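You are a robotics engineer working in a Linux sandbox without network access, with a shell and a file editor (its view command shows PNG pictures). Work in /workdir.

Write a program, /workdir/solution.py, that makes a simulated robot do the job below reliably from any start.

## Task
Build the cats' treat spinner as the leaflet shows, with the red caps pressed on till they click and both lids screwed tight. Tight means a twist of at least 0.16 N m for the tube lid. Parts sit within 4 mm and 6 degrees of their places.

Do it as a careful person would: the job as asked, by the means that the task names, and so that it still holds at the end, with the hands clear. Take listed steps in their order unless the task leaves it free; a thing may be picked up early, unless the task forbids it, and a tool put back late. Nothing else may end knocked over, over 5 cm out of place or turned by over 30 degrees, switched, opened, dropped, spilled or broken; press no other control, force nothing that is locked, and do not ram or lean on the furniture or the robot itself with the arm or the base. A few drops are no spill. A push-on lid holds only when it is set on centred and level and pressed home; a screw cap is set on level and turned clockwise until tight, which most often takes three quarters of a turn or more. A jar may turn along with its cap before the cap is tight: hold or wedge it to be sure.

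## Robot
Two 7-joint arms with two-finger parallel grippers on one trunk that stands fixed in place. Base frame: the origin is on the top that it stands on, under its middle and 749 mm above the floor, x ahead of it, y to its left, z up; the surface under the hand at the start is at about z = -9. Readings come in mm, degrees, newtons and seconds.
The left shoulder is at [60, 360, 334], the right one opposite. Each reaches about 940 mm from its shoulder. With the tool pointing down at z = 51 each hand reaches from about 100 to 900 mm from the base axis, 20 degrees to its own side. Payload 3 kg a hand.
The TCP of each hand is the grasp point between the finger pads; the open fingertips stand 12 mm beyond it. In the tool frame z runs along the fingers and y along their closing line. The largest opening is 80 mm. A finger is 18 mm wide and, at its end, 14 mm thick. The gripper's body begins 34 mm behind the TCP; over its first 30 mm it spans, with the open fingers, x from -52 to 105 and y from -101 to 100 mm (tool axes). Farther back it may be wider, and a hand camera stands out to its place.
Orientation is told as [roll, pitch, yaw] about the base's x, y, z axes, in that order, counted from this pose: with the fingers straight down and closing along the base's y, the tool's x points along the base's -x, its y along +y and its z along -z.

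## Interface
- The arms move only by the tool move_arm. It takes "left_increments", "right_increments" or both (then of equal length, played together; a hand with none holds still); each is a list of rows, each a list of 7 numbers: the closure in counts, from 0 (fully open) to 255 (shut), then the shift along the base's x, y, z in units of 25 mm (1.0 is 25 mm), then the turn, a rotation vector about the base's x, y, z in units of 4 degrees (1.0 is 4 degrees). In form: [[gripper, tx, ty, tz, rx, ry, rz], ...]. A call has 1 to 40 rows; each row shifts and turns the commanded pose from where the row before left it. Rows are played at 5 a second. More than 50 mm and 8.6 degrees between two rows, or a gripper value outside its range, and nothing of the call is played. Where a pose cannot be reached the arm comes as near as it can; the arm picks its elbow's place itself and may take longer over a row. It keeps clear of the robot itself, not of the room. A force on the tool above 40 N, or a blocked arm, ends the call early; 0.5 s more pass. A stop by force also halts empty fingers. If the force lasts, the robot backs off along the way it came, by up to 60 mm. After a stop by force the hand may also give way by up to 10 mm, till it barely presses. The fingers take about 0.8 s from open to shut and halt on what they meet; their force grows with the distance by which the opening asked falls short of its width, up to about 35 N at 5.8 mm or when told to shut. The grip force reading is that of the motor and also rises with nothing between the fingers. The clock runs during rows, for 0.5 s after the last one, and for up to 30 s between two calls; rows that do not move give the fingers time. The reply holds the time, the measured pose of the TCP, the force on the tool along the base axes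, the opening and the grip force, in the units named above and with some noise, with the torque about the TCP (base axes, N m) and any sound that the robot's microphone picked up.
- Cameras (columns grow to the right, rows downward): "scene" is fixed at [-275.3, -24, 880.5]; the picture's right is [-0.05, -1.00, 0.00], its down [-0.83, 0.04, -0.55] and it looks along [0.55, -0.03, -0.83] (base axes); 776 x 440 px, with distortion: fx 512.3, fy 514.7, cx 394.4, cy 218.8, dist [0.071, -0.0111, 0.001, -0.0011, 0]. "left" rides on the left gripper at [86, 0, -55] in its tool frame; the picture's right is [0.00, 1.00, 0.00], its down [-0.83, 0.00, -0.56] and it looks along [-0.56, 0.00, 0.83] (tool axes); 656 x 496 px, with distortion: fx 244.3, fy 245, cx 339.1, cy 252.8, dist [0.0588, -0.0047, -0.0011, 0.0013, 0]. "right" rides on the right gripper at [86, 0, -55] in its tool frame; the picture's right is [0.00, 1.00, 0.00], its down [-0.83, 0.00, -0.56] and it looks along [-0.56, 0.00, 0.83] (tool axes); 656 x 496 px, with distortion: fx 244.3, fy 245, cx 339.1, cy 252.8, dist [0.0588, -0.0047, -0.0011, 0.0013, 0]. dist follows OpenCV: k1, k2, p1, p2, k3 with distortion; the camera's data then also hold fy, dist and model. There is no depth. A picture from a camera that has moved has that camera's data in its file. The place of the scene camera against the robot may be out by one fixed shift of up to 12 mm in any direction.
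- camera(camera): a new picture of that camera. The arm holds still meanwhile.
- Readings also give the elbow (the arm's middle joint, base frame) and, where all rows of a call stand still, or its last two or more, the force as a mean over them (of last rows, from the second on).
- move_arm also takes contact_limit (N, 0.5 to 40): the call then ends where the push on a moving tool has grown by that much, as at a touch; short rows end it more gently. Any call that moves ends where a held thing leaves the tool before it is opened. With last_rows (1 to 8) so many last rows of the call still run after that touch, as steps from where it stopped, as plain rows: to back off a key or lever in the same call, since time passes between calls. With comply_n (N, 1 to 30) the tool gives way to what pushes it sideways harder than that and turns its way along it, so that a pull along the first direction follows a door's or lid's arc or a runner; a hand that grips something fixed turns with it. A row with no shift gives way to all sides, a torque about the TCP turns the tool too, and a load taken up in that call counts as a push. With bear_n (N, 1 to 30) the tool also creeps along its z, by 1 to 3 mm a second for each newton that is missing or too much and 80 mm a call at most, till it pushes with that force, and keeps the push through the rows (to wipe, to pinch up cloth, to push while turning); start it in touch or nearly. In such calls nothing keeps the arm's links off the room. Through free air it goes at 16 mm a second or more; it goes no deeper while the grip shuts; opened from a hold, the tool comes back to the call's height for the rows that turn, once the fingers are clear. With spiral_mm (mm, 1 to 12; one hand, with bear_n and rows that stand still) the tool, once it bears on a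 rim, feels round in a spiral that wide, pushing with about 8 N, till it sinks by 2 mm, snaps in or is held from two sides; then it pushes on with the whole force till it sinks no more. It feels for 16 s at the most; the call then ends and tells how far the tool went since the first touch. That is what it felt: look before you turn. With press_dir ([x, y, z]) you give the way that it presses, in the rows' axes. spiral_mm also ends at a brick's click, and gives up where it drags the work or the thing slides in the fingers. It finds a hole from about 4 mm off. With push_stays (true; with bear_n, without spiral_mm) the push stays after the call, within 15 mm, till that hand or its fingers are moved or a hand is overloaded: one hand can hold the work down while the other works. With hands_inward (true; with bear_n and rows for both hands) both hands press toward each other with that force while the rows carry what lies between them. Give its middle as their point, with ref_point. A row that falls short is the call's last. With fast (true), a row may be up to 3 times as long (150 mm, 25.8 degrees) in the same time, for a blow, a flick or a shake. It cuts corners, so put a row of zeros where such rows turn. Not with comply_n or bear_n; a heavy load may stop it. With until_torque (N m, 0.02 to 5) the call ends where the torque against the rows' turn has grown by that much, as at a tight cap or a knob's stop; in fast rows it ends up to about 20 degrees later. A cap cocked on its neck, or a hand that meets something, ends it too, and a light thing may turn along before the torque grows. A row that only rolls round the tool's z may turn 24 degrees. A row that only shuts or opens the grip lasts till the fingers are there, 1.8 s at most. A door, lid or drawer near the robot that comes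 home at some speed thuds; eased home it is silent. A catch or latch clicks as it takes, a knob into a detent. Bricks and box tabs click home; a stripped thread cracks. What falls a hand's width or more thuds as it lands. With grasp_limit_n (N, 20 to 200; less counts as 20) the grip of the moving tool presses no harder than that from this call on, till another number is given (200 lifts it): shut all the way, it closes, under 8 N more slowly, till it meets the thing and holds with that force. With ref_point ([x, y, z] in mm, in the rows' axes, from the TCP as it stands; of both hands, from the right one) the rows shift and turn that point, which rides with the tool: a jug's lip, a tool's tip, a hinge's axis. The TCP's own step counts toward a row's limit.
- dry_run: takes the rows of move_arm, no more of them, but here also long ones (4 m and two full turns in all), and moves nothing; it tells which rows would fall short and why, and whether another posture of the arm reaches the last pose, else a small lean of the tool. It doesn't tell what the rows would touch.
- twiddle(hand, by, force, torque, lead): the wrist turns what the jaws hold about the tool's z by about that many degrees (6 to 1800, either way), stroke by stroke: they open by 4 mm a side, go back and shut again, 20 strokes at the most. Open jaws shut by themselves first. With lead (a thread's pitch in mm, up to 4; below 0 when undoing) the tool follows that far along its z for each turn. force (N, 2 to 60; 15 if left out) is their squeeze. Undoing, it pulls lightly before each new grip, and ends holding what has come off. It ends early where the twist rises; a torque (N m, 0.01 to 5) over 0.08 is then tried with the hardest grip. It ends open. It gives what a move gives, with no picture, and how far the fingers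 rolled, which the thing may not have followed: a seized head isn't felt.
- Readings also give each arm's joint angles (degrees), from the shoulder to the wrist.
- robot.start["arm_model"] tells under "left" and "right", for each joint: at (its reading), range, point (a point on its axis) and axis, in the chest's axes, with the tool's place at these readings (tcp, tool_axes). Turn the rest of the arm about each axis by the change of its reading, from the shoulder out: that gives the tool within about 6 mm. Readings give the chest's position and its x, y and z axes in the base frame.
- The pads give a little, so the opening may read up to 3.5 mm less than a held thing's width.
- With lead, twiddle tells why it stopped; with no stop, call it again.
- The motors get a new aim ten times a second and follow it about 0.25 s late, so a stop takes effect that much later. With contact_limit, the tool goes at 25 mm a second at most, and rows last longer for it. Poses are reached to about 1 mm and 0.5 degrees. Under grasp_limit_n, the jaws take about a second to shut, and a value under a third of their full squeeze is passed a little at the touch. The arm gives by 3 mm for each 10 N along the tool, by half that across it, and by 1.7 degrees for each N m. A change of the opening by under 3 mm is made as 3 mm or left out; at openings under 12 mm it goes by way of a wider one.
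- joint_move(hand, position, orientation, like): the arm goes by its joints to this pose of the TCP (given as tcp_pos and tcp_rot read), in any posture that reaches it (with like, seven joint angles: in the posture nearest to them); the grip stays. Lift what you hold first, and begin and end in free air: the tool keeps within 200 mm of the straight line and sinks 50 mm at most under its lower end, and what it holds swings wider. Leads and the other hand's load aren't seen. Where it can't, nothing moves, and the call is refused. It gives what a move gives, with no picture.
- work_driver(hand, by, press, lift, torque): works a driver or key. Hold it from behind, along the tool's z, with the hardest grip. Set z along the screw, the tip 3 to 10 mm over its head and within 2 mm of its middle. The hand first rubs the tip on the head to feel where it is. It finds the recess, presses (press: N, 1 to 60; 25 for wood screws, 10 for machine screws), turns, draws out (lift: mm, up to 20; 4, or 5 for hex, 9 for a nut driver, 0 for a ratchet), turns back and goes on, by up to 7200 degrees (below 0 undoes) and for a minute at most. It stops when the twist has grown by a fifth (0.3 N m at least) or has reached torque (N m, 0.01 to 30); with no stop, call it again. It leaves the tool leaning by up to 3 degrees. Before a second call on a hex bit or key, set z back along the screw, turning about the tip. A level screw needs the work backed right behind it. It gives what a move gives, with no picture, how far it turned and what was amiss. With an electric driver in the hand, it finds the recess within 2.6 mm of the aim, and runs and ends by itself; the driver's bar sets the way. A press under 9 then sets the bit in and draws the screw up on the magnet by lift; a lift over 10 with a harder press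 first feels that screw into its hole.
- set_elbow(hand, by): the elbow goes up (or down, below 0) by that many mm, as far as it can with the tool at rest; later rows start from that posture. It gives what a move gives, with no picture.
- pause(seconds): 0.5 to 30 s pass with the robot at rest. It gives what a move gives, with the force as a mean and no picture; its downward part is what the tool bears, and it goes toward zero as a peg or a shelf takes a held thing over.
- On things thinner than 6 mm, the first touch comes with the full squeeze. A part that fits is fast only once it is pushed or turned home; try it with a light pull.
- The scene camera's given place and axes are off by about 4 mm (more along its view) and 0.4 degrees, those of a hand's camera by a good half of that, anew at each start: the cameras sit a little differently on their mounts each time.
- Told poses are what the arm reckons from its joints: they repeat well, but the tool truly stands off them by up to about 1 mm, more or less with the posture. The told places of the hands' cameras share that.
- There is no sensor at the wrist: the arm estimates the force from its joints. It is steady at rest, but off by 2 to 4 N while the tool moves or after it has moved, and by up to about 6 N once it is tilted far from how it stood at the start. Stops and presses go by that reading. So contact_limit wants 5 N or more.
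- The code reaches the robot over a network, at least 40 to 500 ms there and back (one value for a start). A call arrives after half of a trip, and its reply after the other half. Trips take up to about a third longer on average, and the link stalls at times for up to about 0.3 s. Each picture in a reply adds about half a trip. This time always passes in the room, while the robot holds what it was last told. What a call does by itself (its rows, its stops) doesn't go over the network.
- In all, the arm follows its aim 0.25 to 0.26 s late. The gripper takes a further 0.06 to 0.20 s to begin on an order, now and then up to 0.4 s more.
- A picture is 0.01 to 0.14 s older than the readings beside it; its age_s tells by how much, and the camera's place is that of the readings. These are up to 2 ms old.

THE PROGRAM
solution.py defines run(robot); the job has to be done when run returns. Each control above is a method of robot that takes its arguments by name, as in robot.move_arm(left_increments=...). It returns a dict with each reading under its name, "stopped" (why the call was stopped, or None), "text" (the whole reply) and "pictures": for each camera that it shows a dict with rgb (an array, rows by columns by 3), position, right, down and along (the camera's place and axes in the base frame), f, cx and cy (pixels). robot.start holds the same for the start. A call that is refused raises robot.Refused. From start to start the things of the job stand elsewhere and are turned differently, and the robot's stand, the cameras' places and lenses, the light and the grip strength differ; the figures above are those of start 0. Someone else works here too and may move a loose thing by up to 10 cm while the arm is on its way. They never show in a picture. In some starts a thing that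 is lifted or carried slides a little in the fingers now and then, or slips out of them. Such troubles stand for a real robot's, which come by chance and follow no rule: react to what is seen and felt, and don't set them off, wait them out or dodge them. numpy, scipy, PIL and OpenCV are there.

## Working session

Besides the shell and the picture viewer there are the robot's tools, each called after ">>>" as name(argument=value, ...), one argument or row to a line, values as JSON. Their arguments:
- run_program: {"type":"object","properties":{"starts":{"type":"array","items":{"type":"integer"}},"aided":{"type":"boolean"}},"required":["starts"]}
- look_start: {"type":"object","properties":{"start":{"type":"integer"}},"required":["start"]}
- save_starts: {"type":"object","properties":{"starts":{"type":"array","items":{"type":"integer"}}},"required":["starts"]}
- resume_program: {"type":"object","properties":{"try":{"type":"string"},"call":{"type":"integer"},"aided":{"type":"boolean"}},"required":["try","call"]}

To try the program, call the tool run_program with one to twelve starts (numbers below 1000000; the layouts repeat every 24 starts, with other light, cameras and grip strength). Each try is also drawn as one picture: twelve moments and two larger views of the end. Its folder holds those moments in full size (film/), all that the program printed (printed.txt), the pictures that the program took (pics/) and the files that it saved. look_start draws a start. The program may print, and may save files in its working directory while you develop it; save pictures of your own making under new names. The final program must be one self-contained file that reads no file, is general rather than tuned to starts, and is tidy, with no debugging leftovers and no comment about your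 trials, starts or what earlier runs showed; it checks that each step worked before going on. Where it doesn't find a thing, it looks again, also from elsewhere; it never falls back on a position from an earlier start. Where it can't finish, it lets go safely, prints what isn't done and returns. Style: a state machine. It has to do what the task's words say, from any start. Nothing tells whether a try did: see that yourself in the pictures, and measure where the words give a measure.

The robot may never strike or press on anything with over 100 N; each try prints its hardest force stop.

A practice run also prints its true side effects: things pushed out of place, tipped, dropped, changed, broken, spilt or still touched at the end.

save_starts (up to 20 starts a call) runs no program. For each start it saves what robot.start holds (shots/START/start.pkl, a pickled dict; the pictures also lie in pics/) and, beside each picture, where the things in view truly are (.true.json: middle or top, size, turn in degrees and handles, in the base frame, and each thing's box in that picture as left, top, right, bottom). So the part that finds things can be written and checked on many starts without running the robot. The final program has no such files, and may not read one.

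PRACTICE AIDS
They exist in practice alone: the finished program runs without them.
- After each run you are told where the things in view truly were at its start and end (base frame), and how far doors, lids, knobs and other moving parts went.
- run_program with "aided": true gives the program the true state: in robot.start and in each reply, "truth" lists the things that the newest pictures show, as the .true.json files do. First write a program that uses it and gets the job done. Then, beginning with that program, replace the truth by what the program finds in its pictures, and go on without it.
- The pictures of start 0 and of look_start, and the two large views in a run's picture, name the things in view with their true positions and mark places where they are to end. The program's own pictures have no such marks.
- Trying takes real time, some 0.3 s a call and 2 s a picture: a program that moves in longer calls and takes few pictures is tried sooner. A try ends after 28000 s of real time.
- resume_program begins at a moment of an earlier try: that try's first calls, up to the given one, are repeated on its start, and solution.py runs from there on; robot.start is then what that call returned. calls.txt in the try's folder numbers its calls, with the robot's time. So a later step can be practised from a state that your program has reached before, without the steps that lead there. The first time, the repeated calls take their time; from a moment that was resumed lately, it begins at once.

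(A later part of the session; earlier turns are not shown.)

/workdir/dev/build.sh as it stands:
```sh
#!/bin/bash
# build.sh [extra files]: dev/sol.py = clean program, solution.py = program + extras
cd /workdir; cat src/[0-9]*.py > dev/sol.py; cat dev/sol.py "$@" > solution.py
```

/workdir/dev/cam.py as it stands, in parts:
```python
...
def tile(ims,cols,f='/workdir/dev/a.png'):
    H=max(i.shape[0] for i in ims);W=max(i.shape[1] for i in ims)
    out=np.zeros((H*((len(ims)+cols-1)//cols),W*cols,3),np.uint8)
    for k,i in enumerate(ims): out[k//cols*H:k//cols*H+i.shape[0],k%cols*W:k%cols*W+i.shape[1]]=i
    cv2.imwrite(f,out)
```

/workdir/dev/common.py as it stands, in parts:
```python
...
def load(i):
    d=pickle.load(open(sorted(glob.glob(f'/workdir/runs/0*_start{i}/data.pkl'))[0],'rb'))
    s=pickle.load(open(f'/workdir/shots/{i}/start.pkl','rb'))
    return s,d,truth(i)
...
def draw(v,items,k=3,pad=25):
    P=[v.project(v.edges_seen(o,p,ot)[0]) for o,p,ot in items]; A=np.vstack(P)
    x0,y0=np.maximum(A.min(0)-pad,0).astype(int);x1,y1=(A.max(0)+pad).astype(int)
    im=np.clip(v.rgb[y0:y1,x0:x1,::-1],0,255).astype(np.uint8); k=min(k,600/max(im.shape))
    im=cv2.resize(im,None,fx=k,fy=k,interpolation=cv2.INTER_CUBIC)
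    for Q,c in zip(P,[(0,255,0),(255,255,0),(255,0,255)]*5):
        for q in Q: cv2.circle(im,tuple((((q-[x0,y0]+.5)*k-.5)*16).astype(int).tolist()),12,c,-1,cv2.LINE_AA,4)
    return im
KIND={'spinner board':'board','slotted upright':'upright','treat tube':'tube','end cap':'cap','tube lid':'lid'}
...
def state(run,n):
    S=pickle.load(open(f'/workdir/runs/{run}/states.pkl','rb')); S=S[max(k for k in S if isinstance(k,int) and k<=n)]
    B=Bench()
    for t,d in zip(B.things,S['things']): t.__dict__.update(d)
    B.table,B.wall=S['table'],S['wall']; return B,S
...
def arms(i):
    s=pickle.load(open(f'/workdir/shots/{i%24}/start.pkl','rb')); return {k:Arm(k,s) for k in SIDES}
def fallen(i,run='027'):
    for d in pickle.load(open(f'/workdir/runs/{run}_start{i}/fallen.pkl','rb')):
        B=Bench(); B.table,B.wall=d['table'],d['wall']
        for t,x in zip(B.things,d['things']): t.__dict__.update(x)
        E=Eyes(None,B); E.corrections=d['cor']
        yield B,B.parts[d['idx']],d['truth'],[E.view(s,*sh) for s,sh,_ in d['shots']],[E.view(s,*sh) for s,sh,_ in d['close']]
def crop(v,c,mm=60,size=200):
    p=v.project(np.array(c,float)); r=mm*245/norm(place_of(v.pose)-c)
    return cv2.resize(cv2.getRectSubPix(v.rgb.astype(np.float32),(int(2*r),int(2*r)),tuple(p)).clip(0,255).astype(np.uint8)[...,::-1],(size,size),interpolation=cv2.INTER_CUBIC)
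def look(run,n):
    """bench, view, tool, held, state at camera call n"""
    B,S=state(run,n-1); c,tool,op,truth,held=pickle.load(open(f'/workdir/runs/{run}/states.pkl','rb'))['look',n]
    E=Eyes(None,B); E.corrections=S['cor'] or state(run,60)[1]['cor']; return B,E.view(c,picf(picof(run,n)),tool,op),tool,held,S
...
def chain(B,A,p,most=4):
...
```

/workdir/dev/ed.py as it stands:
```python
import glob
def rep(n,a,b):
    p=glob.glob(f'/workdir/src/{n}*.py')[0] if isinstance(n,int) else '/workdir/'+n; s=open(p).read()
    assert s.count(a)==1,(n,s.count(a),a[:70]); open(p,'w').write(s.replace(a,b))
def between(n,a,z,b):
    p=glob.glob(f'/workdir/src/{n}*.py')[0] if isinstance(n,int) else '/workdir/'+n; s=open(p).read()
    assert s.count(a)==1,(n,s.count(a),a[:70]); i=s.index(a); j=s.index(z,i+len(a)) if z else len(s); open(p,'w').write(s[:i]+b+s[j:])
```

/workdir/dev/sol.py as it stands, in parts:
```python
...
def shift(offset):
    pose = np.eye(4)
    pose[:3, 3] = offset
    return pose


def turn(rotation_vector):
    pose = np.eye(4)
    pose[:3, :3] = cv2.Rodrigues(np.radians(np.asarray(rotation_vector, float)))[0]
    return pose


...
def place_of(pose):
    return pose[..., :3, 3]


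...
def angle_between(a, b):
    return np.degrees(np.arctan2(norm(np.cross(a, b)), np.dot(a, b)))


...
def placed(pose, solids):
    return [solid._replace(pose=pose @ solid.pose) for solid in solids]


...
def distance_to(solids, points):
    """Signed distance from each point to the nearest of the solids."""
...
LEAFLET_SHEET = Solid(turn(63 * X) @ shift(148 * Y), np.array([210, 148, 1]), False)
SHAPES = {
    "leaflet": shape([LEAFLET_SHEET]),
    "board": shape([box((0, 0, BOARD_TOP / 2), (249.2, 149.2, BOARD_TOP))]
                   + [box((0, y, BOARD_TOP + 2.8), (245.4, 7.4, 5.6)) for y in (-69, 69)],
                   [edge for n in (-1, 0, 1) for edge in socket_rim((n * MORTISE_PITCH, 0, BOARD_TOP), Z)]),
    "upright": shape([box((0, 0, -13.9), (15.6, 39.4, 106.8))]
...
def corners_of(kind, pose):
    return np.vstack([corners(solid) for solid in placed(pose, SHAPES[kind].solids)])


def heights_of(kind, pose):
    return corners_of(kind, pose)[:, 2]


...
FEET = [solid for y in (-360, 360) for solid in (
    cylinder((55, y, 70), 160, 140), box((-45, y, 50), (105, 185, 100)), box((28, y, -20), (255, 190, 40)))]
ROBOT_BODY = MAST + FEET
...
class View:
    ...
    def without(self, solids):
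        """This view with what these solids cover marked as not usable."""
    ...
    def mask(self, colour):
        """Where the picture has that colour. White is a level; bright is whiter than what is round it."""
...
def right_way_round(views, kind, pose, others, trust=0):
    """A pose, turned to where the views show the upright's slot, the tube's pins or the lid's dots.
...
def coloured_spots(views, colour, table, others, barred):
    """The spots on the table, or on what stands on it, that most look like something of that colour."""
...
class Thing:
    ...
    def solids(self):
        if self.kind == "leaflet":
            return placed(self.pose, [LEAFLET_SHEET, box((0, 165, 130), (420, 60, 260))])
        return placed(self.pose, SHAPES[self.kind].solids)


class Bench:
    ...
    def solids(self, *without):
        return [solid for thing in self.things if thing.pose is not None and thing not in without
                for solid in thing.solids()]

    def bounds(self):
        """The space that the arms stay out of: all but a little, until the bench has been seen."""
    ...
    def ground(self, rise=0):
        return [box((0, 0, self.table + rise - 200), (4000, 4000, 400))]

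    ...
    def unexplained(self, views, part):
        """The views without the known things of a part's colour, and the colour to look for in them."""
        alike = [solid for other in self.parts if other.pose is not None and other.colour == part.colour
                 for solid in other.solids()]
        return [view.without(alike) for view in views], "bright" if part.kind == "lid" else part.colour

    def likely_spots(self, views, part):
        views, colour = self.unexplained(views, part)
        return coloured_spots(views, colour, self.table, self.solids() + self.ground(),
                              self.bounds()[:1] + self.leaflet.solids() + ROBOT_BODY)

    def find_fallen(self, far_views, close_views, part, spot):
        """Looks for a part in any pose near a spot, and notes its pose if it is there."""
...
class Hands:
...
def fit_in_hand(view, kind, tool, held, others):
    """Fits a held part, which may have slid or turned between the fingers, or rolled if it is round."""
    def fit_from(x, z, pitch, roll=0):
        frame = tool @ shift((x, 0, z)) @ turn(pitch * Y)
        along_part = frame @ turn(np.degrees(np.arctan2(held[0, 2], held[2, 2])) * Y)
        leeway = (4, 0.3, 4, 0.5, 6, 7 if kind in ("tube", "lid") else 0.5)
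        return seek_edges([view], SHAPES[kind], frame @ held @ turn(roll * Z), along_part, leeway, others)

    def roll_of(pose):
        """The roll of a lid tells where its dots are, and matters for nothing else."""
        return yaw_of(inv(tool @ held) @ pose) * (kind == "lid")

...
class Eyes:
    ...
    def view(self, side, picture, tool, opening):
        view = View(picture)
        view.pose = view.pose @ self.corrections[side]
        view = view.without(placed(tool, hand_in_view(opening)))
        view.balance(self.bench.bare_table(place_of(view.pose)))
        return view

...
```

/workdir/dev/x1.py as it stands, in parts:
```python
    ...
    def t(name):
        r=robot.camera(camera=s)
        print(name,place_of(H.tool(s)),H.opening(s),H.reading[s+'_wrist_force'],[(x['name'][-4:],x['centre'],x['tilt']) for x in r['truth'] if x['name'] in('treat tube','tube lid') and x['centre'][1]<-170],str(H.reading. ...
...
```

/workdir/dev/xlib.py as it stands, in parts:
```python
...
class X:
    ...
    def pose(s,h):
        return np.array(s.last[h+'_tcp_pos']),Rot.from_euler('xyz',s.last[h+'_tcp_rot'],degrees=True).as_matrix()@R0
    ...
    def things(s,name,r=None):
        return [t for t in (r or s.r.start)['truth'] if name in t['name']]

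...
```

```bash
cd /workdir && dev/L 034_start113 | grep -n "" | sed -n '/CHOOSE.*lid/,$p' | cut -c1-220 | head -60; echo; for d in runs/03[34]_*; do dev/L $(basename $d) | sed -n '/CHOOSE.*lid/,$p' | grep -E " h -?[0-4]\.[0-9]" | cut -c1-120 | sed "s/^/$(basename $d)/"; done
```

```text
93:#318 604s CHOOSE (2) lid right seat 1 cost 0.9 slant 0 open 65 at [500.1 -626.5 2.9]
94: #325 loose lid ([1.7, 3. , -0.1]), 0.3) err[0.9 -0.5 0.8] tilt0
95: #328 loose lid ([0.2, 0. , -0.2]), -0.3) err[1.1 -0.5 0.6] tilt0
96: #329 mv [502.7 -623.5 8.6] F [0.4 -0.7 -1.4] o 65.5
97: #334 held [0.3 -0.4 -0.9] [-0. 0.2 -0. ] ag ['0.82/153', '0.70/602'] err[0.3 0.1 1.2] tilt0 board [0.5 -1. 1.2] err[0.1 -1. 1.9] tilt0
98: #336 mv [404.5 -124.8 168.8] F [-0.6 1. -0.2] o 49.3 h 14.6
99: #338 held [0.1 0.1 -0.1] [0. 0.2 -0. ] ag ['0.86/153', '0.66/448'] err[0.4 -0.6 0.9] tilt0 board [-0. -0.2 -0.4] err[0.1 -1.2 1.5] tilt0
100: #340 mv [405. -124.4 153.7] F [0.1 -1.4 1.7] o 49.3 h 0.1
101: #343 twiddle [404.6 -125.5 153.7] F [-1. -0.2 -1. ] o 74.5 ['fingers rolled: 54.0', 'strokes: 1']
102: #345 twiddle [404.4 -125.3 153.5] F [-0.8 -0.7 0.3] o 74.8 ['fingers rolled: 54.0', 'strokes: 1']
103: #347 twiddle [404.7 -125.3 153.3] F [-0.2 0.5 -1.3] o 74.5 ['fingers rolled: 54.0', 'strokes: 1']
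104: #349 twiddle [404.7 -125.8 153.1] F [-0.4 1. -0.6] o 74.2 ['fingers rolled: 54.0', 'strokes: 1']
105: #351 twiddle [404.3 -125.7 153.2] F [-0.6 0.8 -1.2] o 74.5 ['fingers rolled: 54.0', 'strokes: 1']
106: #353 twiddle [406. -125.6 152.9] F [-1.5 0. -2. ] o 74.8 ['fingers rolled: 54.0', 'strokes: 1']
107: #355 twiddle [404.8 -125.8 153.3] F [-0.4 0.2 -2.1] o 74.5 ['fingers rolled: 54.0', 'strokes: 1']
108: #357 twiddle [404.5 -125.3 153. ] F [1. -0.1 -1.1] o 74.5 ['fingers rolled: 54.0', 'strokes: 1']
109: #359 twiddle [405.2 -125.9 153.2] F [-0.3 0.3 -0.1] o 74.2 ['fingers rolled: 54.0', 'strokes: 1']
110: #361 twiddle [405.6 -125.6 153. ] F [-0.9 1.2 -2.3] o 74.5 ['fingers rolled: 54.0', 'strokes: 1']
111: #363 twiddle [404.8 -125.2 153.9] F [-0.6 -1.8 -0.4] o 75.0 ['fingers rolled: 42.0', 'strokes: 2', 'stopped: the twist at the wrist rose to the torque asked for']
112: #365 twiddle [404.9 -125.1 154.7] F [-1.1 0.9 -2. ] o 75.0 ['fingers rolled: 16.0', 'strokes: 2', 'stopped: the twist at the wrist rose to the torque asked for']
113:#365 769s SCREW (149) 
114:#369 775s CHECK (8) 0.94/159 [1.3 0.4 -5.2] [-0.6 -0.4 60.1] err[1. -1.5 5.5] tilt0
115:#369 775s CHOOSE (1) lid right seat 0 cost 1.6 slant 0 open 65 at [489. -387.8 2.9]
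116: #373 loose lid ([-0. , 0.9, -0. ]), 0.5) err[-0. -0.9 0.9] tilt0
117: #376 loose lid ([-0.3, -0.1, -0.2]), -0.4) err[-0.3 -1. 0.7] tilt0
118: #377 mv [489.6 -387.3 9.5] F [0.1 1.2 0.8] o 66.1
119: #383 held [0.2 -0.1 -0.4] [-0. 0.3 0. ] ag ['0.82/155', '0.83/510'] err[-0.1 -0. 1. ] tilt0 board [0.2 -0. 0.1] err[0.3 -1.2 1.6] tilt0
120: #385 mv [415.6 -203.7 169.9] F [-1.1 -0.9 -1.1] o 49.8 h 14.9
121: #387 held [-0.4 -0.3 -0.1] [0. -0.1 -0. ] ag ['0.88/155', '0.71/536'] err[0.6 0.4 0.7] tilt0 board [0.2 -0.1 0.3] err[0.5 -1.3 1.9] tilt0
122: #389 mv [417.3 -204.1 158.2] F [1.8 0.6 1.7] o 49.8 h 3.0 ["touch
123: #392 twiddle [422.2 -200.4 161.6] F [1.7 -1. -1.6] o 0.0 ['fingers rolled: 9.0', 'strokes: 1', 'stopped: the grip shut on nothing']
124:#392 829s SCREW (24) SETBACK the lid cannot be turned: the grip shut on nothing
125: NOTE review forgot ['lid']
126:#417 870s SURVEY (27) -4.6 (14, np.int64(790)) ['0.82', '0.93']
127: #437 NOTE fallen lid spot [594. -189. 33.] 6 views False ['0.44/549']
128: #459 NOTE fallen lid spot [647. -449. 141.] 6 views False ['0.33/601']
129: #480 NOTE fallen lid spot [596. -393. 38.] 6 views False ['0.33/340']
130:#480 1046s SEARCH (197) SETBACK one lid is not found
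131:#503 1112s SURVEY (21) -4.6 (14, np.int64(790)) ['0.82', '0.93']
132: #527 NOTE fallen lid spot [646. -451. 140.] 6 views False ['0.44/438']
133: #548 NOTE fallen lid spot [596. -390. 39.] 6 views False ['0.32/311']
134: #569 NOTE fallen lid spot [593. -190. 32.] 6 views False ['0.39/524']
135:#569 1284s SEARCH (182) SETBACK one lid is not found
136:#592 1350s SURVEY (22) -4.6 (14, np.int64(790)) ['0.82', '0.93']
137: #616 NOTE fallen lid spot [597. -391. 40.] 6 views False ['0.36/319']
138: #637 NOTE fallen lid spot [594. -196. 32.] 6 views False ['0.42/515']
139: #659 NOTE fallen lid spot [647. -442. 141.] 6 views False ['0.35/525']
140:#659 1528s SEARCH (186) SETBACK one lid is not found
141:#682 1592s SURVEY (22) -4.6 (14, np.int64(790)) ['0.82', '0.93']
142: #704 NOTE fallen lid spot [597. -389. 38.] 6 views False ['0.32/375']
143: #725 NOTE fallen lid spot [594. -198. 33.] 6 views False ['0.42/544']
144: #747 NOTE fallen lid spot [646. -441. 141.] 6 views False ['0.33/470']
145:#747 1766s SEARCH (180) SETBACK one lid is not found
146:#770 1832s SURVEY (21) -4.6 (14, np.int64(790)) ['0.82', '0.93']
147: #793 NOTE fallen lid spot [596. -405. 39.] 6 views False ['0.32/319']
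148: #816 NOTE fallen lid spot [645. -450. 136.] 6 views False ['0.37/487']
149: #836 NOTE fallen lid spot [593. -191. 32.] 6 views False ['0.44/531']
150:#836 2004s SEARCH (179) SETBACK one lid is not found
151:#859 2071s SURVEY (21) -4.6 (14, np.int64(790)) ['0.82', '0.93']
152: #879 NOTE fallen lid spot [594. -200. 33.] 6 views False ['0.42/679']

033_start100 #410 mv [355.7 -135. 154.4] F [0.1 -2.9 -0.1] o 49.2 h -0.5
033_start100 #462 mv [406.5 -195.4 153.9] F [0.7 0.1 3.2] o 49.6 h 0.1
033_start101 #269 mv [313.6 -243.9 157.3] F [1.3 -0.3 3.2] o 49.4 h 0.7
033_start101 #321 mv [385.7 -214.5 156.7] F [-1.3 -1.4 4.6] o 49.4 h 0.3
033_start102 #539 mv [297. -108. 153.2] F [1.1 -1.2 2.8] o 49.5 h 0.5 ["touch
033_start102 #597 mv [339.8 -173.8 154.2] F [1.7 -0.7 4.6] o 49.1 h 0.9
033_start103 #362 mv [301.3 -186.2 152.5] F [1.1 4. 4.3] o 49.4 h 0.2
033_start103 #410 mv [400.4 39.1 6.9] F [-1.4 0.3 -0.4] o 49.8 h -0.4
033_start103 #435 mv [232. -222.2 151.6] F [1.5 1.9 4.2] o 49.4 h -0.0
033_start104 #333 mv [361.1 -134.8 150.4] F [0.5 -0.2 5.7] o 49.2 h 0.2
033_start104 #382 mv [318.5 -68.1 150.8] F [-0.7 -0.1 3.1] o 49.6 h -0.5
033_start105 #331 mv [205.7 -133.8 155. ] F [-2.3 2.4 8.8] o 49.1 h -0.2 ['went: [0.9, -0.7, -4.6]']
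033_start105 #380 mv [135.1 -164.6 159.2] F [0.1 -0.5 2.4] o 49.7 h 3.5 ["touch
034_start106 #376 mv [158.8 -84. 152.2] F [-0.2 1.4 3.4] o 49.5 h 0.2
034_start106 #424 mv [419. -280.7 7. ] F [-0.1 -1.6 2.1] o 49.5 h -0.8
034_start106 #449 mv [92.9 -123.8 150.8] F [0.2 1.2 2. ] o 49.1 h -0.2
034_start107 #366 mv [457.1 -22.1 151.1] F [-2.8 -0.5 5.8] o 49.1 h 0.2
034_start107 #417 mv [394.9 -71.8 154.5] F [1.9 -2.8 3. ] o 49.1 h 4.3 ["touch
034_start107 #418 mv [394.7 -73.9 150.4] F [-0.9 -1.7 10.5] o 49.1 h 0.2 ['went: [-1.3, -2.0, -3.5]']
034_start108 #264 mv [412. -130.9 154.9] F [1.9 -0.1 3.1] o 49.3 h 0.1
034_start108 #319 mv [337.9 -155.4 155. ] F [-2.6 -0.3 6.1] o 49.6 h -0.1
034_start109 #267 mv [510.7 -157.2 149.7] F [0.1 1.6 0.9] o 49.7 h 0.2
034_start109 #326 mv [463. -97.2 150. ] F [1.5 0.6 2.9] o 49.7 h -0.0
034_start110 #365 mv [290.8 -148.5 158. ] F [-3.3 2.2 3.7] o 49.3 h 0.6
034_start110 #477 mv [327.5 -218.7 159. ] F [-0.5 0. 2.9] o 49.3 h -0.3
034_start111 #306 mv [312.3 -180.9 157. ] F [-0.3 -1.2 3.5] o 49.6 h 0.3
034_start111 #355 mv [379.5 20.4 12.1] F [-0.9 0.8 4.2] o 49.3 h 0.5
034_start111 #380 mv [235.2 -177.6 156.2] F [-1.8 0.2 3.5] o 49.3 h 0.1
034_start112 #579 mv [567.4 43. 153.5] F [1.2 -0.7 1.1] o 49.3 h 0.5
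034_start112 #632 mv [562.1 122.3 156.1] F [0.1 0. 2.3] o 49.0 h 0.4
034_start113 #340 mv [405. -124.4 153.7] F [0.1 -1.4 1.7] o 49.3 h 0.1
034_start113 #389 mv [417.3 -204.1 158.2] F [1.8 0.6 1.7] o 49.8 h 3.0 ["touch
034_start114 #330 mv [287.2 -248. 152.4] F [-0.4 -1. 3.4] o 49.1 h -0.1
034_start114 #378 mv [460.5 -0.8 6.3] F [1.4 1.3 2.8] o 49.1 h 0.3
034_start114 #403 mv [224.2 -201.6 151.9] F [0.7 -0.8 3.7] o 49.1 h -0.4
```

```bash
cd /workdir && grep camera runs/034_start113/calls.txt | awk '$1>380 && $1<420' ; cat > dev/t50.py <<'E'
from common import *
run='034_start113'
S=pickle.load(open(f'/workdir/runs/{run}/states.pkl','rb'))
ns=[k[1] for k in S if isinstance(k,tuple) and k[0]=='look' and 392<k[1]<=417]
vs=[look(run,n)[1] for n in ns]; B,_=state(run,417)
c=np.array([473,-182,35.])
ims=[crop(v,c,70,240) for v in vs]
import copy
for v in vs:
    w=copy.copy(v); w.rgb=np.repeat(v.mask('bright')[...,None]*255,3,2); ims.append(crop(w,c,70,240))
tile(ims,len(vs))
p=[p for p in B.parts if p.pose is None][0]
for s in itertools.islice(B.likely_spots(vs,p),12): print(s, distance_to(B.leaflet.solids(),s), distance_to(B.bounds()[:1],s))
print(B.leaflet.pose, B.board.pose)
E
cd dev && python t50.py
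```

```text
383 799.3 s camera
387 804.8 s camera
397 839.0 s camera
400 843.1 s camera
403 847.7 s camera
406 852.0 s camera
411 860.8 s camera
414 865.1 s camera
417 870.0 s camera
[ 593.63 -189.35   32.56] 23.54495340881177 251.81113311521267
[ 646.51 -449.03  141.07] 25.692778618200258 263.3246826656973
[ 596.09 -393.35   37.75] 23.708577916216512 298.77618043256246
[ 647.02 -511.34  140.42] 24.934357082490394 277.899556510621
[ 58.1  265.43  30.19] 672.6374466055437 661.4168716243637
[  51.26 -264.4    30.37] 550.9590535944756 796.2251839311791
[ 595.97 -282.89   41.7 ] 25.61071895711118 272.17306162397665
[ 597.52 -490.15   38.18] 22.626226937178192 320.80326709482654
[  94.68 -859.62   20.02] 594.0939848632743 898.0969797457449
[ 582.5  -320.99   65.27] 48.31277284387631 294.4609284169643
[ 489.6  -183.68   31.78] 117.3001863773828 351.38081740482323
[ 643.88 -133.95  125.18] 20.820174371736364 189.65303773934488
[[   0.      1.      0.    602.  ]
 [  -1.      0.      0.   -340.  ]
 [   0.      0.      1.     -5.08]
 [   0.      0.      0.      1.  ]] [[  -0.13   -0.99    0.    410.53]
 [   0.99   -0.13   -0.   -164.26]
 [   0.     -0.      1.     -4.56]
 [   0.      0.      0.      1.  ]]
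```

View /workdir/dev/a.png

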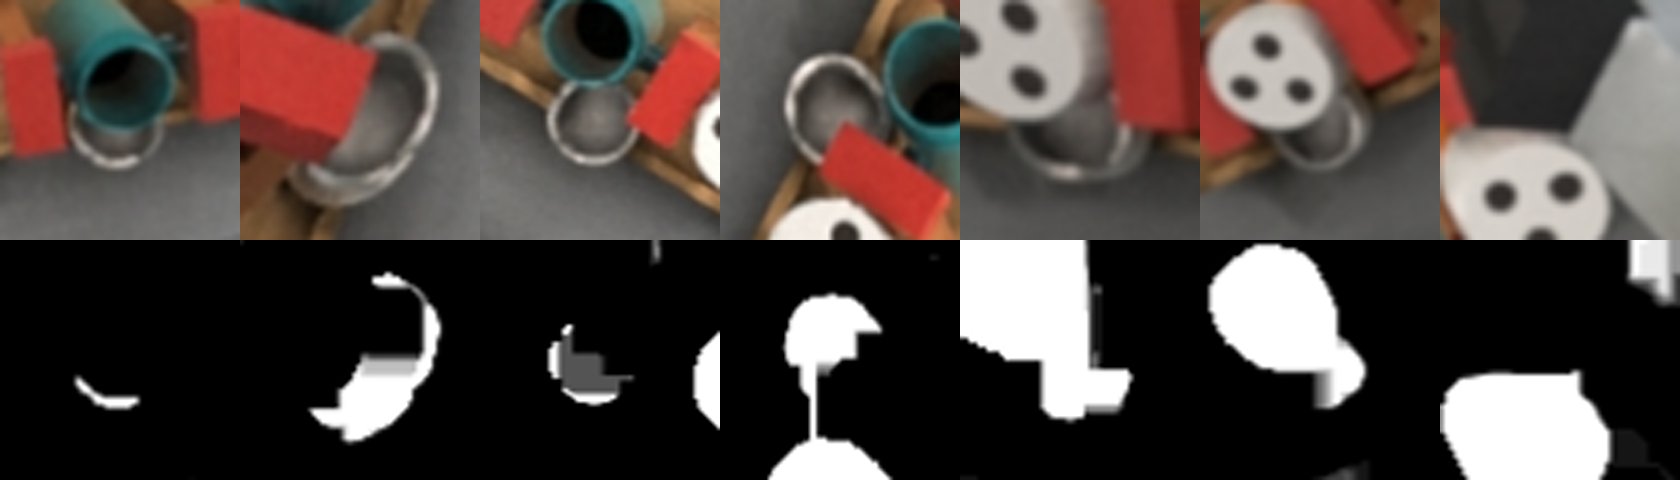

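```bash
cd /workdir && sed -n 1,60p src/30_arm.py && cat dev/t35.py && cat dev/t46.py && ls dev/*.py | tr '\n' ' '
```

```text
# ---------------------------------------------------------------- the robot's shape and reach

# Link length, offset and twist of the seven joints (modified Denavit-Hartenberg).
LINKS = [(0, 333, 0), (0, 0, -90), (0, 316, 90), (82.5, 0, 90),
         (-82.5, 384, -90), (0, 0, 90), (88, 0, 90)]
LINK_POSES = [turn(twist * X) @ shift((length, 0, offset)) for length, offset, twist in LINKS]
FLANGE_TO_TOOL = shift(207 * Z) @ turn(135 * Z)
TOOL_DOWN = turn(180 * Y)
JOINT_SLACK = 3
MOST_LEAN_BACK = 53
SIDES = ("left", "right")
OTHER = dict(zip(SIDES, SIDES[::-1]))

# Balls that fill the links: link (from 0), x, y, z, radius.
ARM_BALLS = np.array([
    (0, 0, -75, 0, 60), (0, 0, -20, 0, 64), (0, 0, -20, -70, 62), (0, 0, 0, -125, 62),
    (0, 0, 0, -180, 62), (1, 0, 0, 25, 62), (1, 0, 0, 75, 60), (1, 0, -65, 25, 62),
    (1, 0, -125, 0, 60), (1, 0, -175, 0, 60), (2, 0, 0, -95, 60), (2, 30, 10, -45, 58),
    (2, 82, 20, 0, 56), (2, 82, 60, 0, 54), (3, 0, 0, 20, 56), (3, 0, 0, 60, 54),
    (3, -45, 35, 20, 56), (3, -82, 70, 0, 58), (3, -82, 115, 0, 58), (4, 0, 0, -215, 58),
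    (4, 0, 40, -170, 48), (4, 0, 75, -125, 36), (4, 0, 88, -85, 34), (4, 0, 88, -45, 40),
    (4, 0, 80, 0, 52), (4, 0, 35, 0, 52), (5, 0, 0, 5, 52), (5, 45, 10, 0, 50),
    (5, 88, 38, 0, 48), (5, 88, -10, 0, 48), (6, 0, 0, 45, 46), (6, 0, 0, 75, 46),
    (6, 35, 35, 82, 28), (6, 55, 55, 84, 24)], float)
BALL_LINK = ARM_BALLS[:, 0].astype(int)

# Balls that fill the gripper's body, the plug on its back and the camera, in the tool frame.
HAND_BALLS = np.array(
    [(0, y, -52, 20) for y in np.linspace(-86, 86, 11)]
    + [(0, y, -80, 26) for y in np.linspace(-79, 79, 7)]
    + [(-41, y, z, 13) for y in (-12, 12) for z in (-51, -70)]
    + [(93, 0, -65, 22), (72, 0, -85, 11), (52, 0, -100, 11)], float)

HAND_BULK = [box((30, 0, -72), (175, 212, 82)), box((0, 0, -10), (24, 136, 46))]

MAST = [cylinder((0, 0, 20), 114, 60), cylinder((0, 0, 62), 84, 40), box((-28, 0, 90), (190, 58, 26)),
        cylinder((-85, 0, 95), 76, 40), cylinder((-92, 0, 590), 42, 1000, (0, -10, 0)),
        box((-160, 0, 950), (280, 200, 250))]
FEET = [solid for y in (-360, 360) for solid in (
    cylinder((55, y, 70), 160, 140), box((-45, y, 50), (105, 185, 100)), box((28, y, -20), (255, 190, 40)))]
ROBOT_BODY = MAST + FEET

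# The robot itself keeps its arms out of this space round their feet, and about this far apart.
ROUND_FEET = [solid for y in (-360, 360) for solid in (
    cylinder((55, y, 70), 220, 200), box((-60, y, 40), (130, 238, 170)), box((28, y, -20), (255, 190, 40)))]
ARMS_APART = 36
TRUNK_APART = 15


def finger_balls(opening):
    one = [(x, y, z, 3) for x in (-6, 6) for y in (3, 11.5) for z in (9, -3)]
    one += [(0, 12, -13, 10), (0, 16, -26, 12)]
    return np.array([(x, side * (opening / 2 + y), z, r) for side in (-1, 1) for x, y, z, r in one])


def hand_in_view(opening):
    """The parts of the hand that its own camera sees, in the tool frame."""
    one = [(7.3, 2, (17.5, 14.6, 15)), (15, -10, (21, 14, 9)), (19.5, -25, (21, 15, 22))]
    return ([box((0, side * (opening / 2 + y), z), size) for side in (-1, 1) for y, z, size in one]
            + [box((0, y, -65), (40, 44, 60)) for y in range(-84, 85, 42)])
from common import *
# random fallen poses against the half built spinner
rng=np.random.default_rng(int(sys.argv[1])); mode=sys.argv[3]
LI={'upright':[0*X,90*X],'tube':[90*X,180*X],'cap':[90*Y,180*X,180*X,90*X],'lid':[180*X]}
for it in range(int(sys.argv[2])):
    i=int(rng.integers(24)); B=pickle.load(open(f'bench{i}.pkl','rb')); kind=rng.choice(sys.argv[4:] or ['tube','cap','cap','lid','upright'])
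    for k in SEATS:
        ps=[p for p in B.parts if p.kind==k]
        for s,p in enumerate(ps[:-1] if k==kind else ps): B.fit(p,s,B.board.pose@SEATS[k][s])
        if k==kind: p=ps[-1]; break
    while 1:
        tl=LI[kind]+[0*X]*(mode=='board'); tl=tl[rng.integers(len(tl))]; xy=rng.uniform(-1,1,2)*((115,60) if mode=='board' else (250,200))
        g=B.board.pose@shift([*xy,0])@turn(rng.uniform(0,360)*Z)@turn(tl)@LIES[kind]; g=shift((B.table+27.2*(mode=='board')-heights_of(kind,g).min())*Z)@g
        if distance_to(B.solids(p)+ROBOT_BODY+B.bounds(),apply(g,SHAPES[kind].edges.points)+Z).min()>0.1 and g[0,3]>60: break
    p.pose=g; print(i,kind,tl.astype(int),np.rint(place_of(inv(B.board.pose)@g)[:2]),np.rint(place_of(g)[:2]),chain(B,arms(i),p),flush=True)
from common import *
ims=[]
for run,n in (('034_start112',80),('034_start113',387),('034_start107',102)):
    B,v,tool,held,S=look(run,n); kind=B.things[S['move'][1]].kind; f=fit_in_hand(v,kind,tool,held,B.solids())
    built=[B.board]+B.fitted(); o=joined([(inv(B.board.pose)@t.pose,SHAPES[t.kind]) for t in built])
    ims.append(draw(v,[(SHAPES[kind],f.pose,B.solids()),(o,B.board.pose,placed(f.pose,SHAPES[kind].solids))],3,5))
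tile(ims,3)
dev/cam.py dev/collect.py dev/collect2.py dev/common.py dev/dbg.py dev/drop.py dev/e.py dev/ed.py dev/lay.py dev/m.py dev/mont.py dev/res.py dev/sol.py dev/t.py dev/t10.py dev/t11.py dev/t12.py dev/t13.py dev/t14.py dev/t15.py dev/t16.py dev/t17.py dev/t18.py dev/t19.py dev/t2.py dev/t20.py dev/t21.py dev/t22.py dev/t23.py dev/t24.py dev/t25.py dev/t3.py dev/t30.py dev/t31.py dev/t32.py dev/t33.py dev/t34.py dev/t35.py dev/t4.py dev/t40.py dev/t41.py dev/t42.py dev/t43.py dev/t44.py dev/t45.py dev/t46.py dev/t5.py dev/t50.py dev/t6.py dev/t7.py dev/t8.py dev/t9.py dev/x1.py dev/x2.py dev/x3.py dev/x4.py dev/x5.py dev/xlib.py 
```

```bash
cd /workdir/dev && cat > e.py <<'E'
from ed import *
rep(55,'''        views, colour = self.unexplained(views, part)
        return coloured_spots(views, colour, self.table, self.solids() + self.ground(),
                              self.bounds()[:1] + self.leaflet.solids() + ROBOT_BODY)
''','''        views, colour = self.unexplained(views, part)
        misleading = placed(self.leaflet.pose, [LEAFLET_SHEET._replace(half=LEAFLET_SHEET.half + 5)]) + FEET
        return coloured_spots([view.without(misleading) for view in views], colour, self.table,
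                              self.solids() + self.ground(), self.bounds()[:1] + self.leaflet.solids() + ROBOT_BODY)
''')
E
python e.py; ./build.sh; cat >> t50.py <<'E'
print('--- other fallen')
for i in (1,12,19):
    for B,p,T,sv,cv in fallen(i):
        p.pose=None
        tr=[t['centre'] for t in T if KIND.get(t['name'])==p.kind and all(q.pose is None or norm(place_of(q.pose)-t['centre'])>20 for q in B.parts)]
        print(p.kind,np.array(tr),[np.rint(s) for s in itertools.islice(B.likely_spots(sv,p),3)])
E
python t50.py
```

```text
[  94.68 -859.62   20.02] 594.0939658609323 898.0969677076664
[ 489.66 -183.56   33.59] 117.8177299297382 351.292934633052
[149.01 432.22  29.23] 722.2394118909864 532.8535719543866
[ 113.58 -793.39   36.73] 546.4684248505637 863.7274551460382
[-156.67 -115.38   20.38] 758.3292099813763 961.9257442747933
[ -63.66 -996.36   36.38] 801.7679080615216 1084.8072550716206
[ 905.49 -862.37   19.65] 330.6740470943698 112.03693809145761
[-145.73   94.69   20.35] 780.3040705287588 900.4903840851141
[  56.55 -598.2    19.88] 547.2342858801027 871.8446447687052
[ 446.58 -125.16  116.58] 192.76518221545723 378.9594515349322
[-250.   -181.     37.44] 852.147885750915 1068.3617946725392
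[[   0.      1.      0.    602.  ]
 [  -1.      0.      0.   -340.  ]
 [   0.      0.      1.     -5.08]
 [   0.      0.      0.      1.  ]] [[  -0.13   -0.99    0.    410.53]
 [   0.99   -0.13   -0.   -164.26]
 [   0.     -0.      1.     -4.56]
 [   0.      0.      0.      1.  ]]
--- other fallenTraceback (most recent call last):
  File "/workdir/dev/t50.py", line 19, in <module>
    tr=[t['centre'] for t in T if KIND.get(t['name'])==p.kind and all(q.pose is None or norm(place_of(q.pose)-t['centre'])>20 for q in B.parts)]
                                           ~^^^^^^^^
TypeError: string indices must be integers, not 'str'
```

```bash
cd /workdir/dev && cat > t51.py <<'E'
from common import *
for i in (1,12,19):
    for B,p,T,sv,cv in fallen(i):
        p.pose=None
        print(p.kind,np.array(T['centre']),[int(norm(s-T['centre'])) for s in itertools.islice(B.likely_spots(sv,p),4)])
B,_=state('034_start113',417)
p=[p for p in B.parts if p.pose is None][0]
b=B.board.pose
p.pose=shift((473,-182,35+1.5))@turn(13*b[:3,0]*-1)@turn(180*X)
print(heights_of('lid',p.pose).min()-B.table, distance_to(B.solids(p),corners_of('lid',p.pose)).min(), inv(b)@p.pose)
print(chain(B,arms(113),p))
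E
python t51.py
```

```text
lid [ 593. -218.   40.] [1065, 23, 673, 731]
tube [471. -64.  71.] [26, 99, 92]
cap [407.  43.   5.] [12, 604, 85]
upright [ 498. -215.   34.] [10, 48, 753, 850]
tube [ 643. -121.   18.] [1, 219, 136, 679]
upright [ 305. -125.    4.] [17, 306, 382, 52]
lid [242.  27.   3.] [14, 986, 1065, 888]
tube [434.  67.  17.] [7, 73]
cap [ 586. -145.    6.] [13, 299, 288, 76]
upright [ 325. -312.    3.] [18, 48, 941, 951]Traceback (most recent call last):
  File "/workdir/dev/t51.py", line 5, in <module>
    print(p.kind,np.array(T['centre']),[int(norm(s-T['centre'])) for s in itertools.islice(B.likely_spots(sv,p),4)])
                          ~^^^^^^^^^^
TypeError: 'NoneType' object is not subscriptable
```

```bash
cd /workdir/dev && sed -i 's/^for i in (1,12,19):/for i in ():/' t51.py && python t51.py
```

```text
27.9753416612673 0.9753417592139506 [[ -0.13  -0.99  -0.   -25.73]
 [ -0.97   0.13  -0.22 -59.63]
 [  0.22  -0.03  -0.97  41.06]
 [  0.     0.     0.     1.  ]]
lid right 8.5 slant 135 pass 49 (3s) | lid left 0.1 slant 0 seat 0
```

```bash
cd /workdir/dev && ./L 034_start112 | sed -n '/#6[0-9] /,/#9[0-9] /p' | cut -c1-200 | head -30; cat > t52.py <<'E'
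from common import *
ims=[]
for run,n in (('034_start112',73),('034_start112',76),('034_start112',80)):
    B,v,tool,held,S=look(run,n); kind=B.things[S['move'][1]].kind; f=fit_in_hand(v,kind,tool,held,B.solids())
    print(f.agreement,f.count)
    ims.append(draw(v,[(SHAPES[kind],f.pose,B.solids())],3,90))
tile(ims,3)
E
python t52.py
```

```text
 #61 loose upright ([0.3, -2.8, -0.1]), 0.1) err[-1.7 0.7 0.2] tilt90
 #64 loose upright ([0.8, -0.3, -0.2]), 0.0) err[-0.9 0.4 0. ] tilt90
 #65 mv [240.3 362.7 8.5] F [0.7 -2.3 0.4] o 55.8
 #73 held [8.5 -0.1 -2.6] [0.5 -3.8 -0.1] ag ['0.49/120', '0.66/110'] err[-0.8 30.7 -17.5] tilt41 board [-0.5 0.4 2.4] err[-2.4 0.8 -2.1] tilt3
#73 139s REPLAN (0) upright left seat 1 cost 0.4 slant 41 open 56 at False
 #76 held [-0.6 -0. 0.1] [0.2 -0.7 -0. ] ag ['0.48/120', '0.88/112'] err[-0.9 30.5 -14.5] tilt36 board [3.3 -1.9 -2.3] err[-1.2 1. -1.4] tilt0
 #78 mv [563.6 81.7 135.3] F [2. 4. 2.] o 40.1 h 27.6
 #80 held [2.5 0. -1.4] [0.3 2.3 -0.2] ag ['0.52/112', '0.90/115'] err[-2.9 34.3 -13.4] tilt33 board [0.2 0.5 -0.1] err[-1. 1.4 -1.6] tilt0
 #81 mv [563.9 79.5 135.3] F [1.8 2. -1. ] o 40.1 h 27.1
 #83 held [-0.7 0. 1.1] [-0.3 3.8 -0.2] ag ['0.53/120', '0.93/112'] err[-2.9 33. -13.7] tilt32 board [0. -0.4 0.3] err[-1. 1. -1.3] tilt0
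 #84 mv [564.1 80.5 135.5] F [2. -0.4 -0.7] o 40.1 h 26.7
 #86 held [-1.5 -0.1 0.5] [-0.2 -3.6 -0. ] ag ['0.50/120', '0.89/138'] err[-2.5 26.3 -12.9] tilt33 board [0.1 -0.7 -0. ] err[-0.9 0.4 -1.3] tilt0
 #88 mv [565.2 81.7 111.7] F [2.8 -1.6 -0.2] o 40.1 h 3.6 ["touch
#92 177s CHECK (3) 0.12/152 [-0.6 2.6 1.6] [-2.2 0.7 -13.3] err[0.1 -12.6 38.7] tilt90 SETBACK the upright is not seen in its seat
0.49166666666666664 120
0.48333333333333334 120
0.5178571428571429 112
```

View /workdir/dev/a.png

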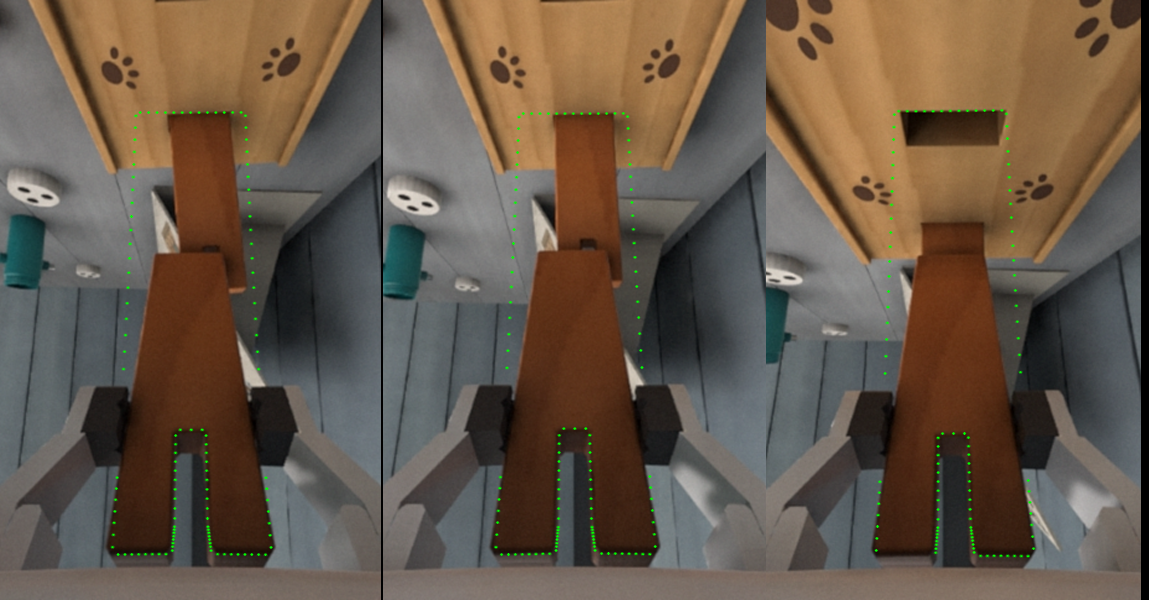

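```bash
cd /workdir/dev && cat > e.py <<'E'
from ed import *
between(65,'''    fit = fit_from(0, 0, 0)
''','''    return fit._replace''','''    fit = fit_from(0, 0, 0)
    for doubtful, pitches in ((0.75, (-12, 0, 12)), (0.65, (-60, -48, -36, -24, 24, 36, 48, 60))):
        if fit.agreement < doubtful:
            roll = roll_of(right_way_round([view], kind, fit.pose, others, trust=0.1))
            slid = max(itertools.starmap(fit_from, itertools.product((-7, 0, 7), (-7, 0, 7), pitches, [roll])),
                       key=lambda other: other.agreement * min(other.count, 0.7 * fit.count + 1))
            fit = slid if slid.agreement > fit.agreement + 0.1 else fit
''')
E
python e.py; ./build.sh; cat > t53.py <<'E'
from common import *
import re
for d in sorted(sum([glob.glob(f'/workdir/runs/{r}_start*') for r in sys.argv[1:]],[])):
    run=d.split('/')[-1]; A=pickle.load(open(d+'/states.pkl','rb'))
    for n in re.findall(r'#(\d+) held',open(d+'/log.txt').read()):
        n=int(n)
        if ('look',n) not in A: continue
        B,v,tool,held,S=look(run,n); kind=B.things[S['move'][1]].kind
        if A['look',n][2]<10: continue
        t=time.time(); f=fit_in_hand(v,kind,tool,held,B.solids()); t=time.time()-t
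        c=[t for t in A['look',n][3] if KIND.get(t['name'])==kind]
        if not c: continue
        T=min(c,key=lambda t:norm(t['centre']-place_of(f.pose))); e=norm(place_of(f.pose)-T['centre']); te=angle_between(f.pose[:3,2],Z)-T['tilt']
        print(run,n,kind,'%.2f %d err %.1f tilt %.0f  %.1fs'%(f.agreement,f.count,e,te,t),'ODD' if f.agreement<.72 or e>2.5 or abs(te)>3 else '',flush=True)
E
export OMP_NUM_THREADS=1; (python t53.py 033 > o1.txt 2>&1 &  python t53.py 034 > o2.txt 2>&1; wait); cat o1.txt o2.txt | wc -l; cat o1.txt o2.txt | grep -E "ODD|Error"
```

```text
379
033_start100 147 tube 0.71 171 err 1.1 tilt 0  2.7s ODD
033_start102 327 tube 0.72 217 err 0.8 tilt -1  3.1s ODD
033_start102 363 cap 0.89 46 err 2.7 tilt 2  0.1s ODD
033_start102 373 cap 0.91 46 err 2.7 tilt 2  0.1s ODD
034_start109 127 tube 0.70 211 err 0.3 tilt -1  3.0s ODD
034_start109 130 tube 0.69 218 err 0.6 tilt 0  3.1s ODD
034_start109 154 tube 0.70 218 err 1.1 tilt 0  3.2s ODD
034_start110 164 upright 0.98 61 err 5.5 tilt 3  0.1s ODD
034_start110 167 upright 0.98 61 err 7.0 tilt -1  0.1s ODD
034_start110 170 upright 0.94 63 err 5.9 tilt -3  0.1s ODD
034_start111 102 upright 0.71 91 err 1.0 tilt 0  1.8s ODD
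034_start112 86 upright 0.80 91 err 2.7 tilt -1  7.0s ODD
034_start113 42 upright 0.90 116 err 3.5 tilt -1  0.1s ODD
034_start113 46 upright 0.90 115 err 3.4 tilt 0  0.1s ODD
034_start113 128 tube 0.72 239 err 0.9 tilt 0  3.3s ODD
034_start113 132 tube 0.70 217 err 1.1 tilt 0  3.2s ODD
034_start114 140 tube 0.66 216 err 0.6 tilt 0  3.2s ODD
034_start114 143 tube 0.67 216 err 0.4 tilt -1  3.2s ODD
034_start114 188 tube 0.70 239 err 0.7 tilt -1  3.4s ODD
034_start114 192 tube 0.66 216 err 0.4 tilt 0  3.2s ODD
034_start114 397 lid 0.66 153 err 1.0 tilt 0  2.4s ODD
034_start114 401 lid 0.69 154 err 0.7 tilt 0  2.5s ODD
```

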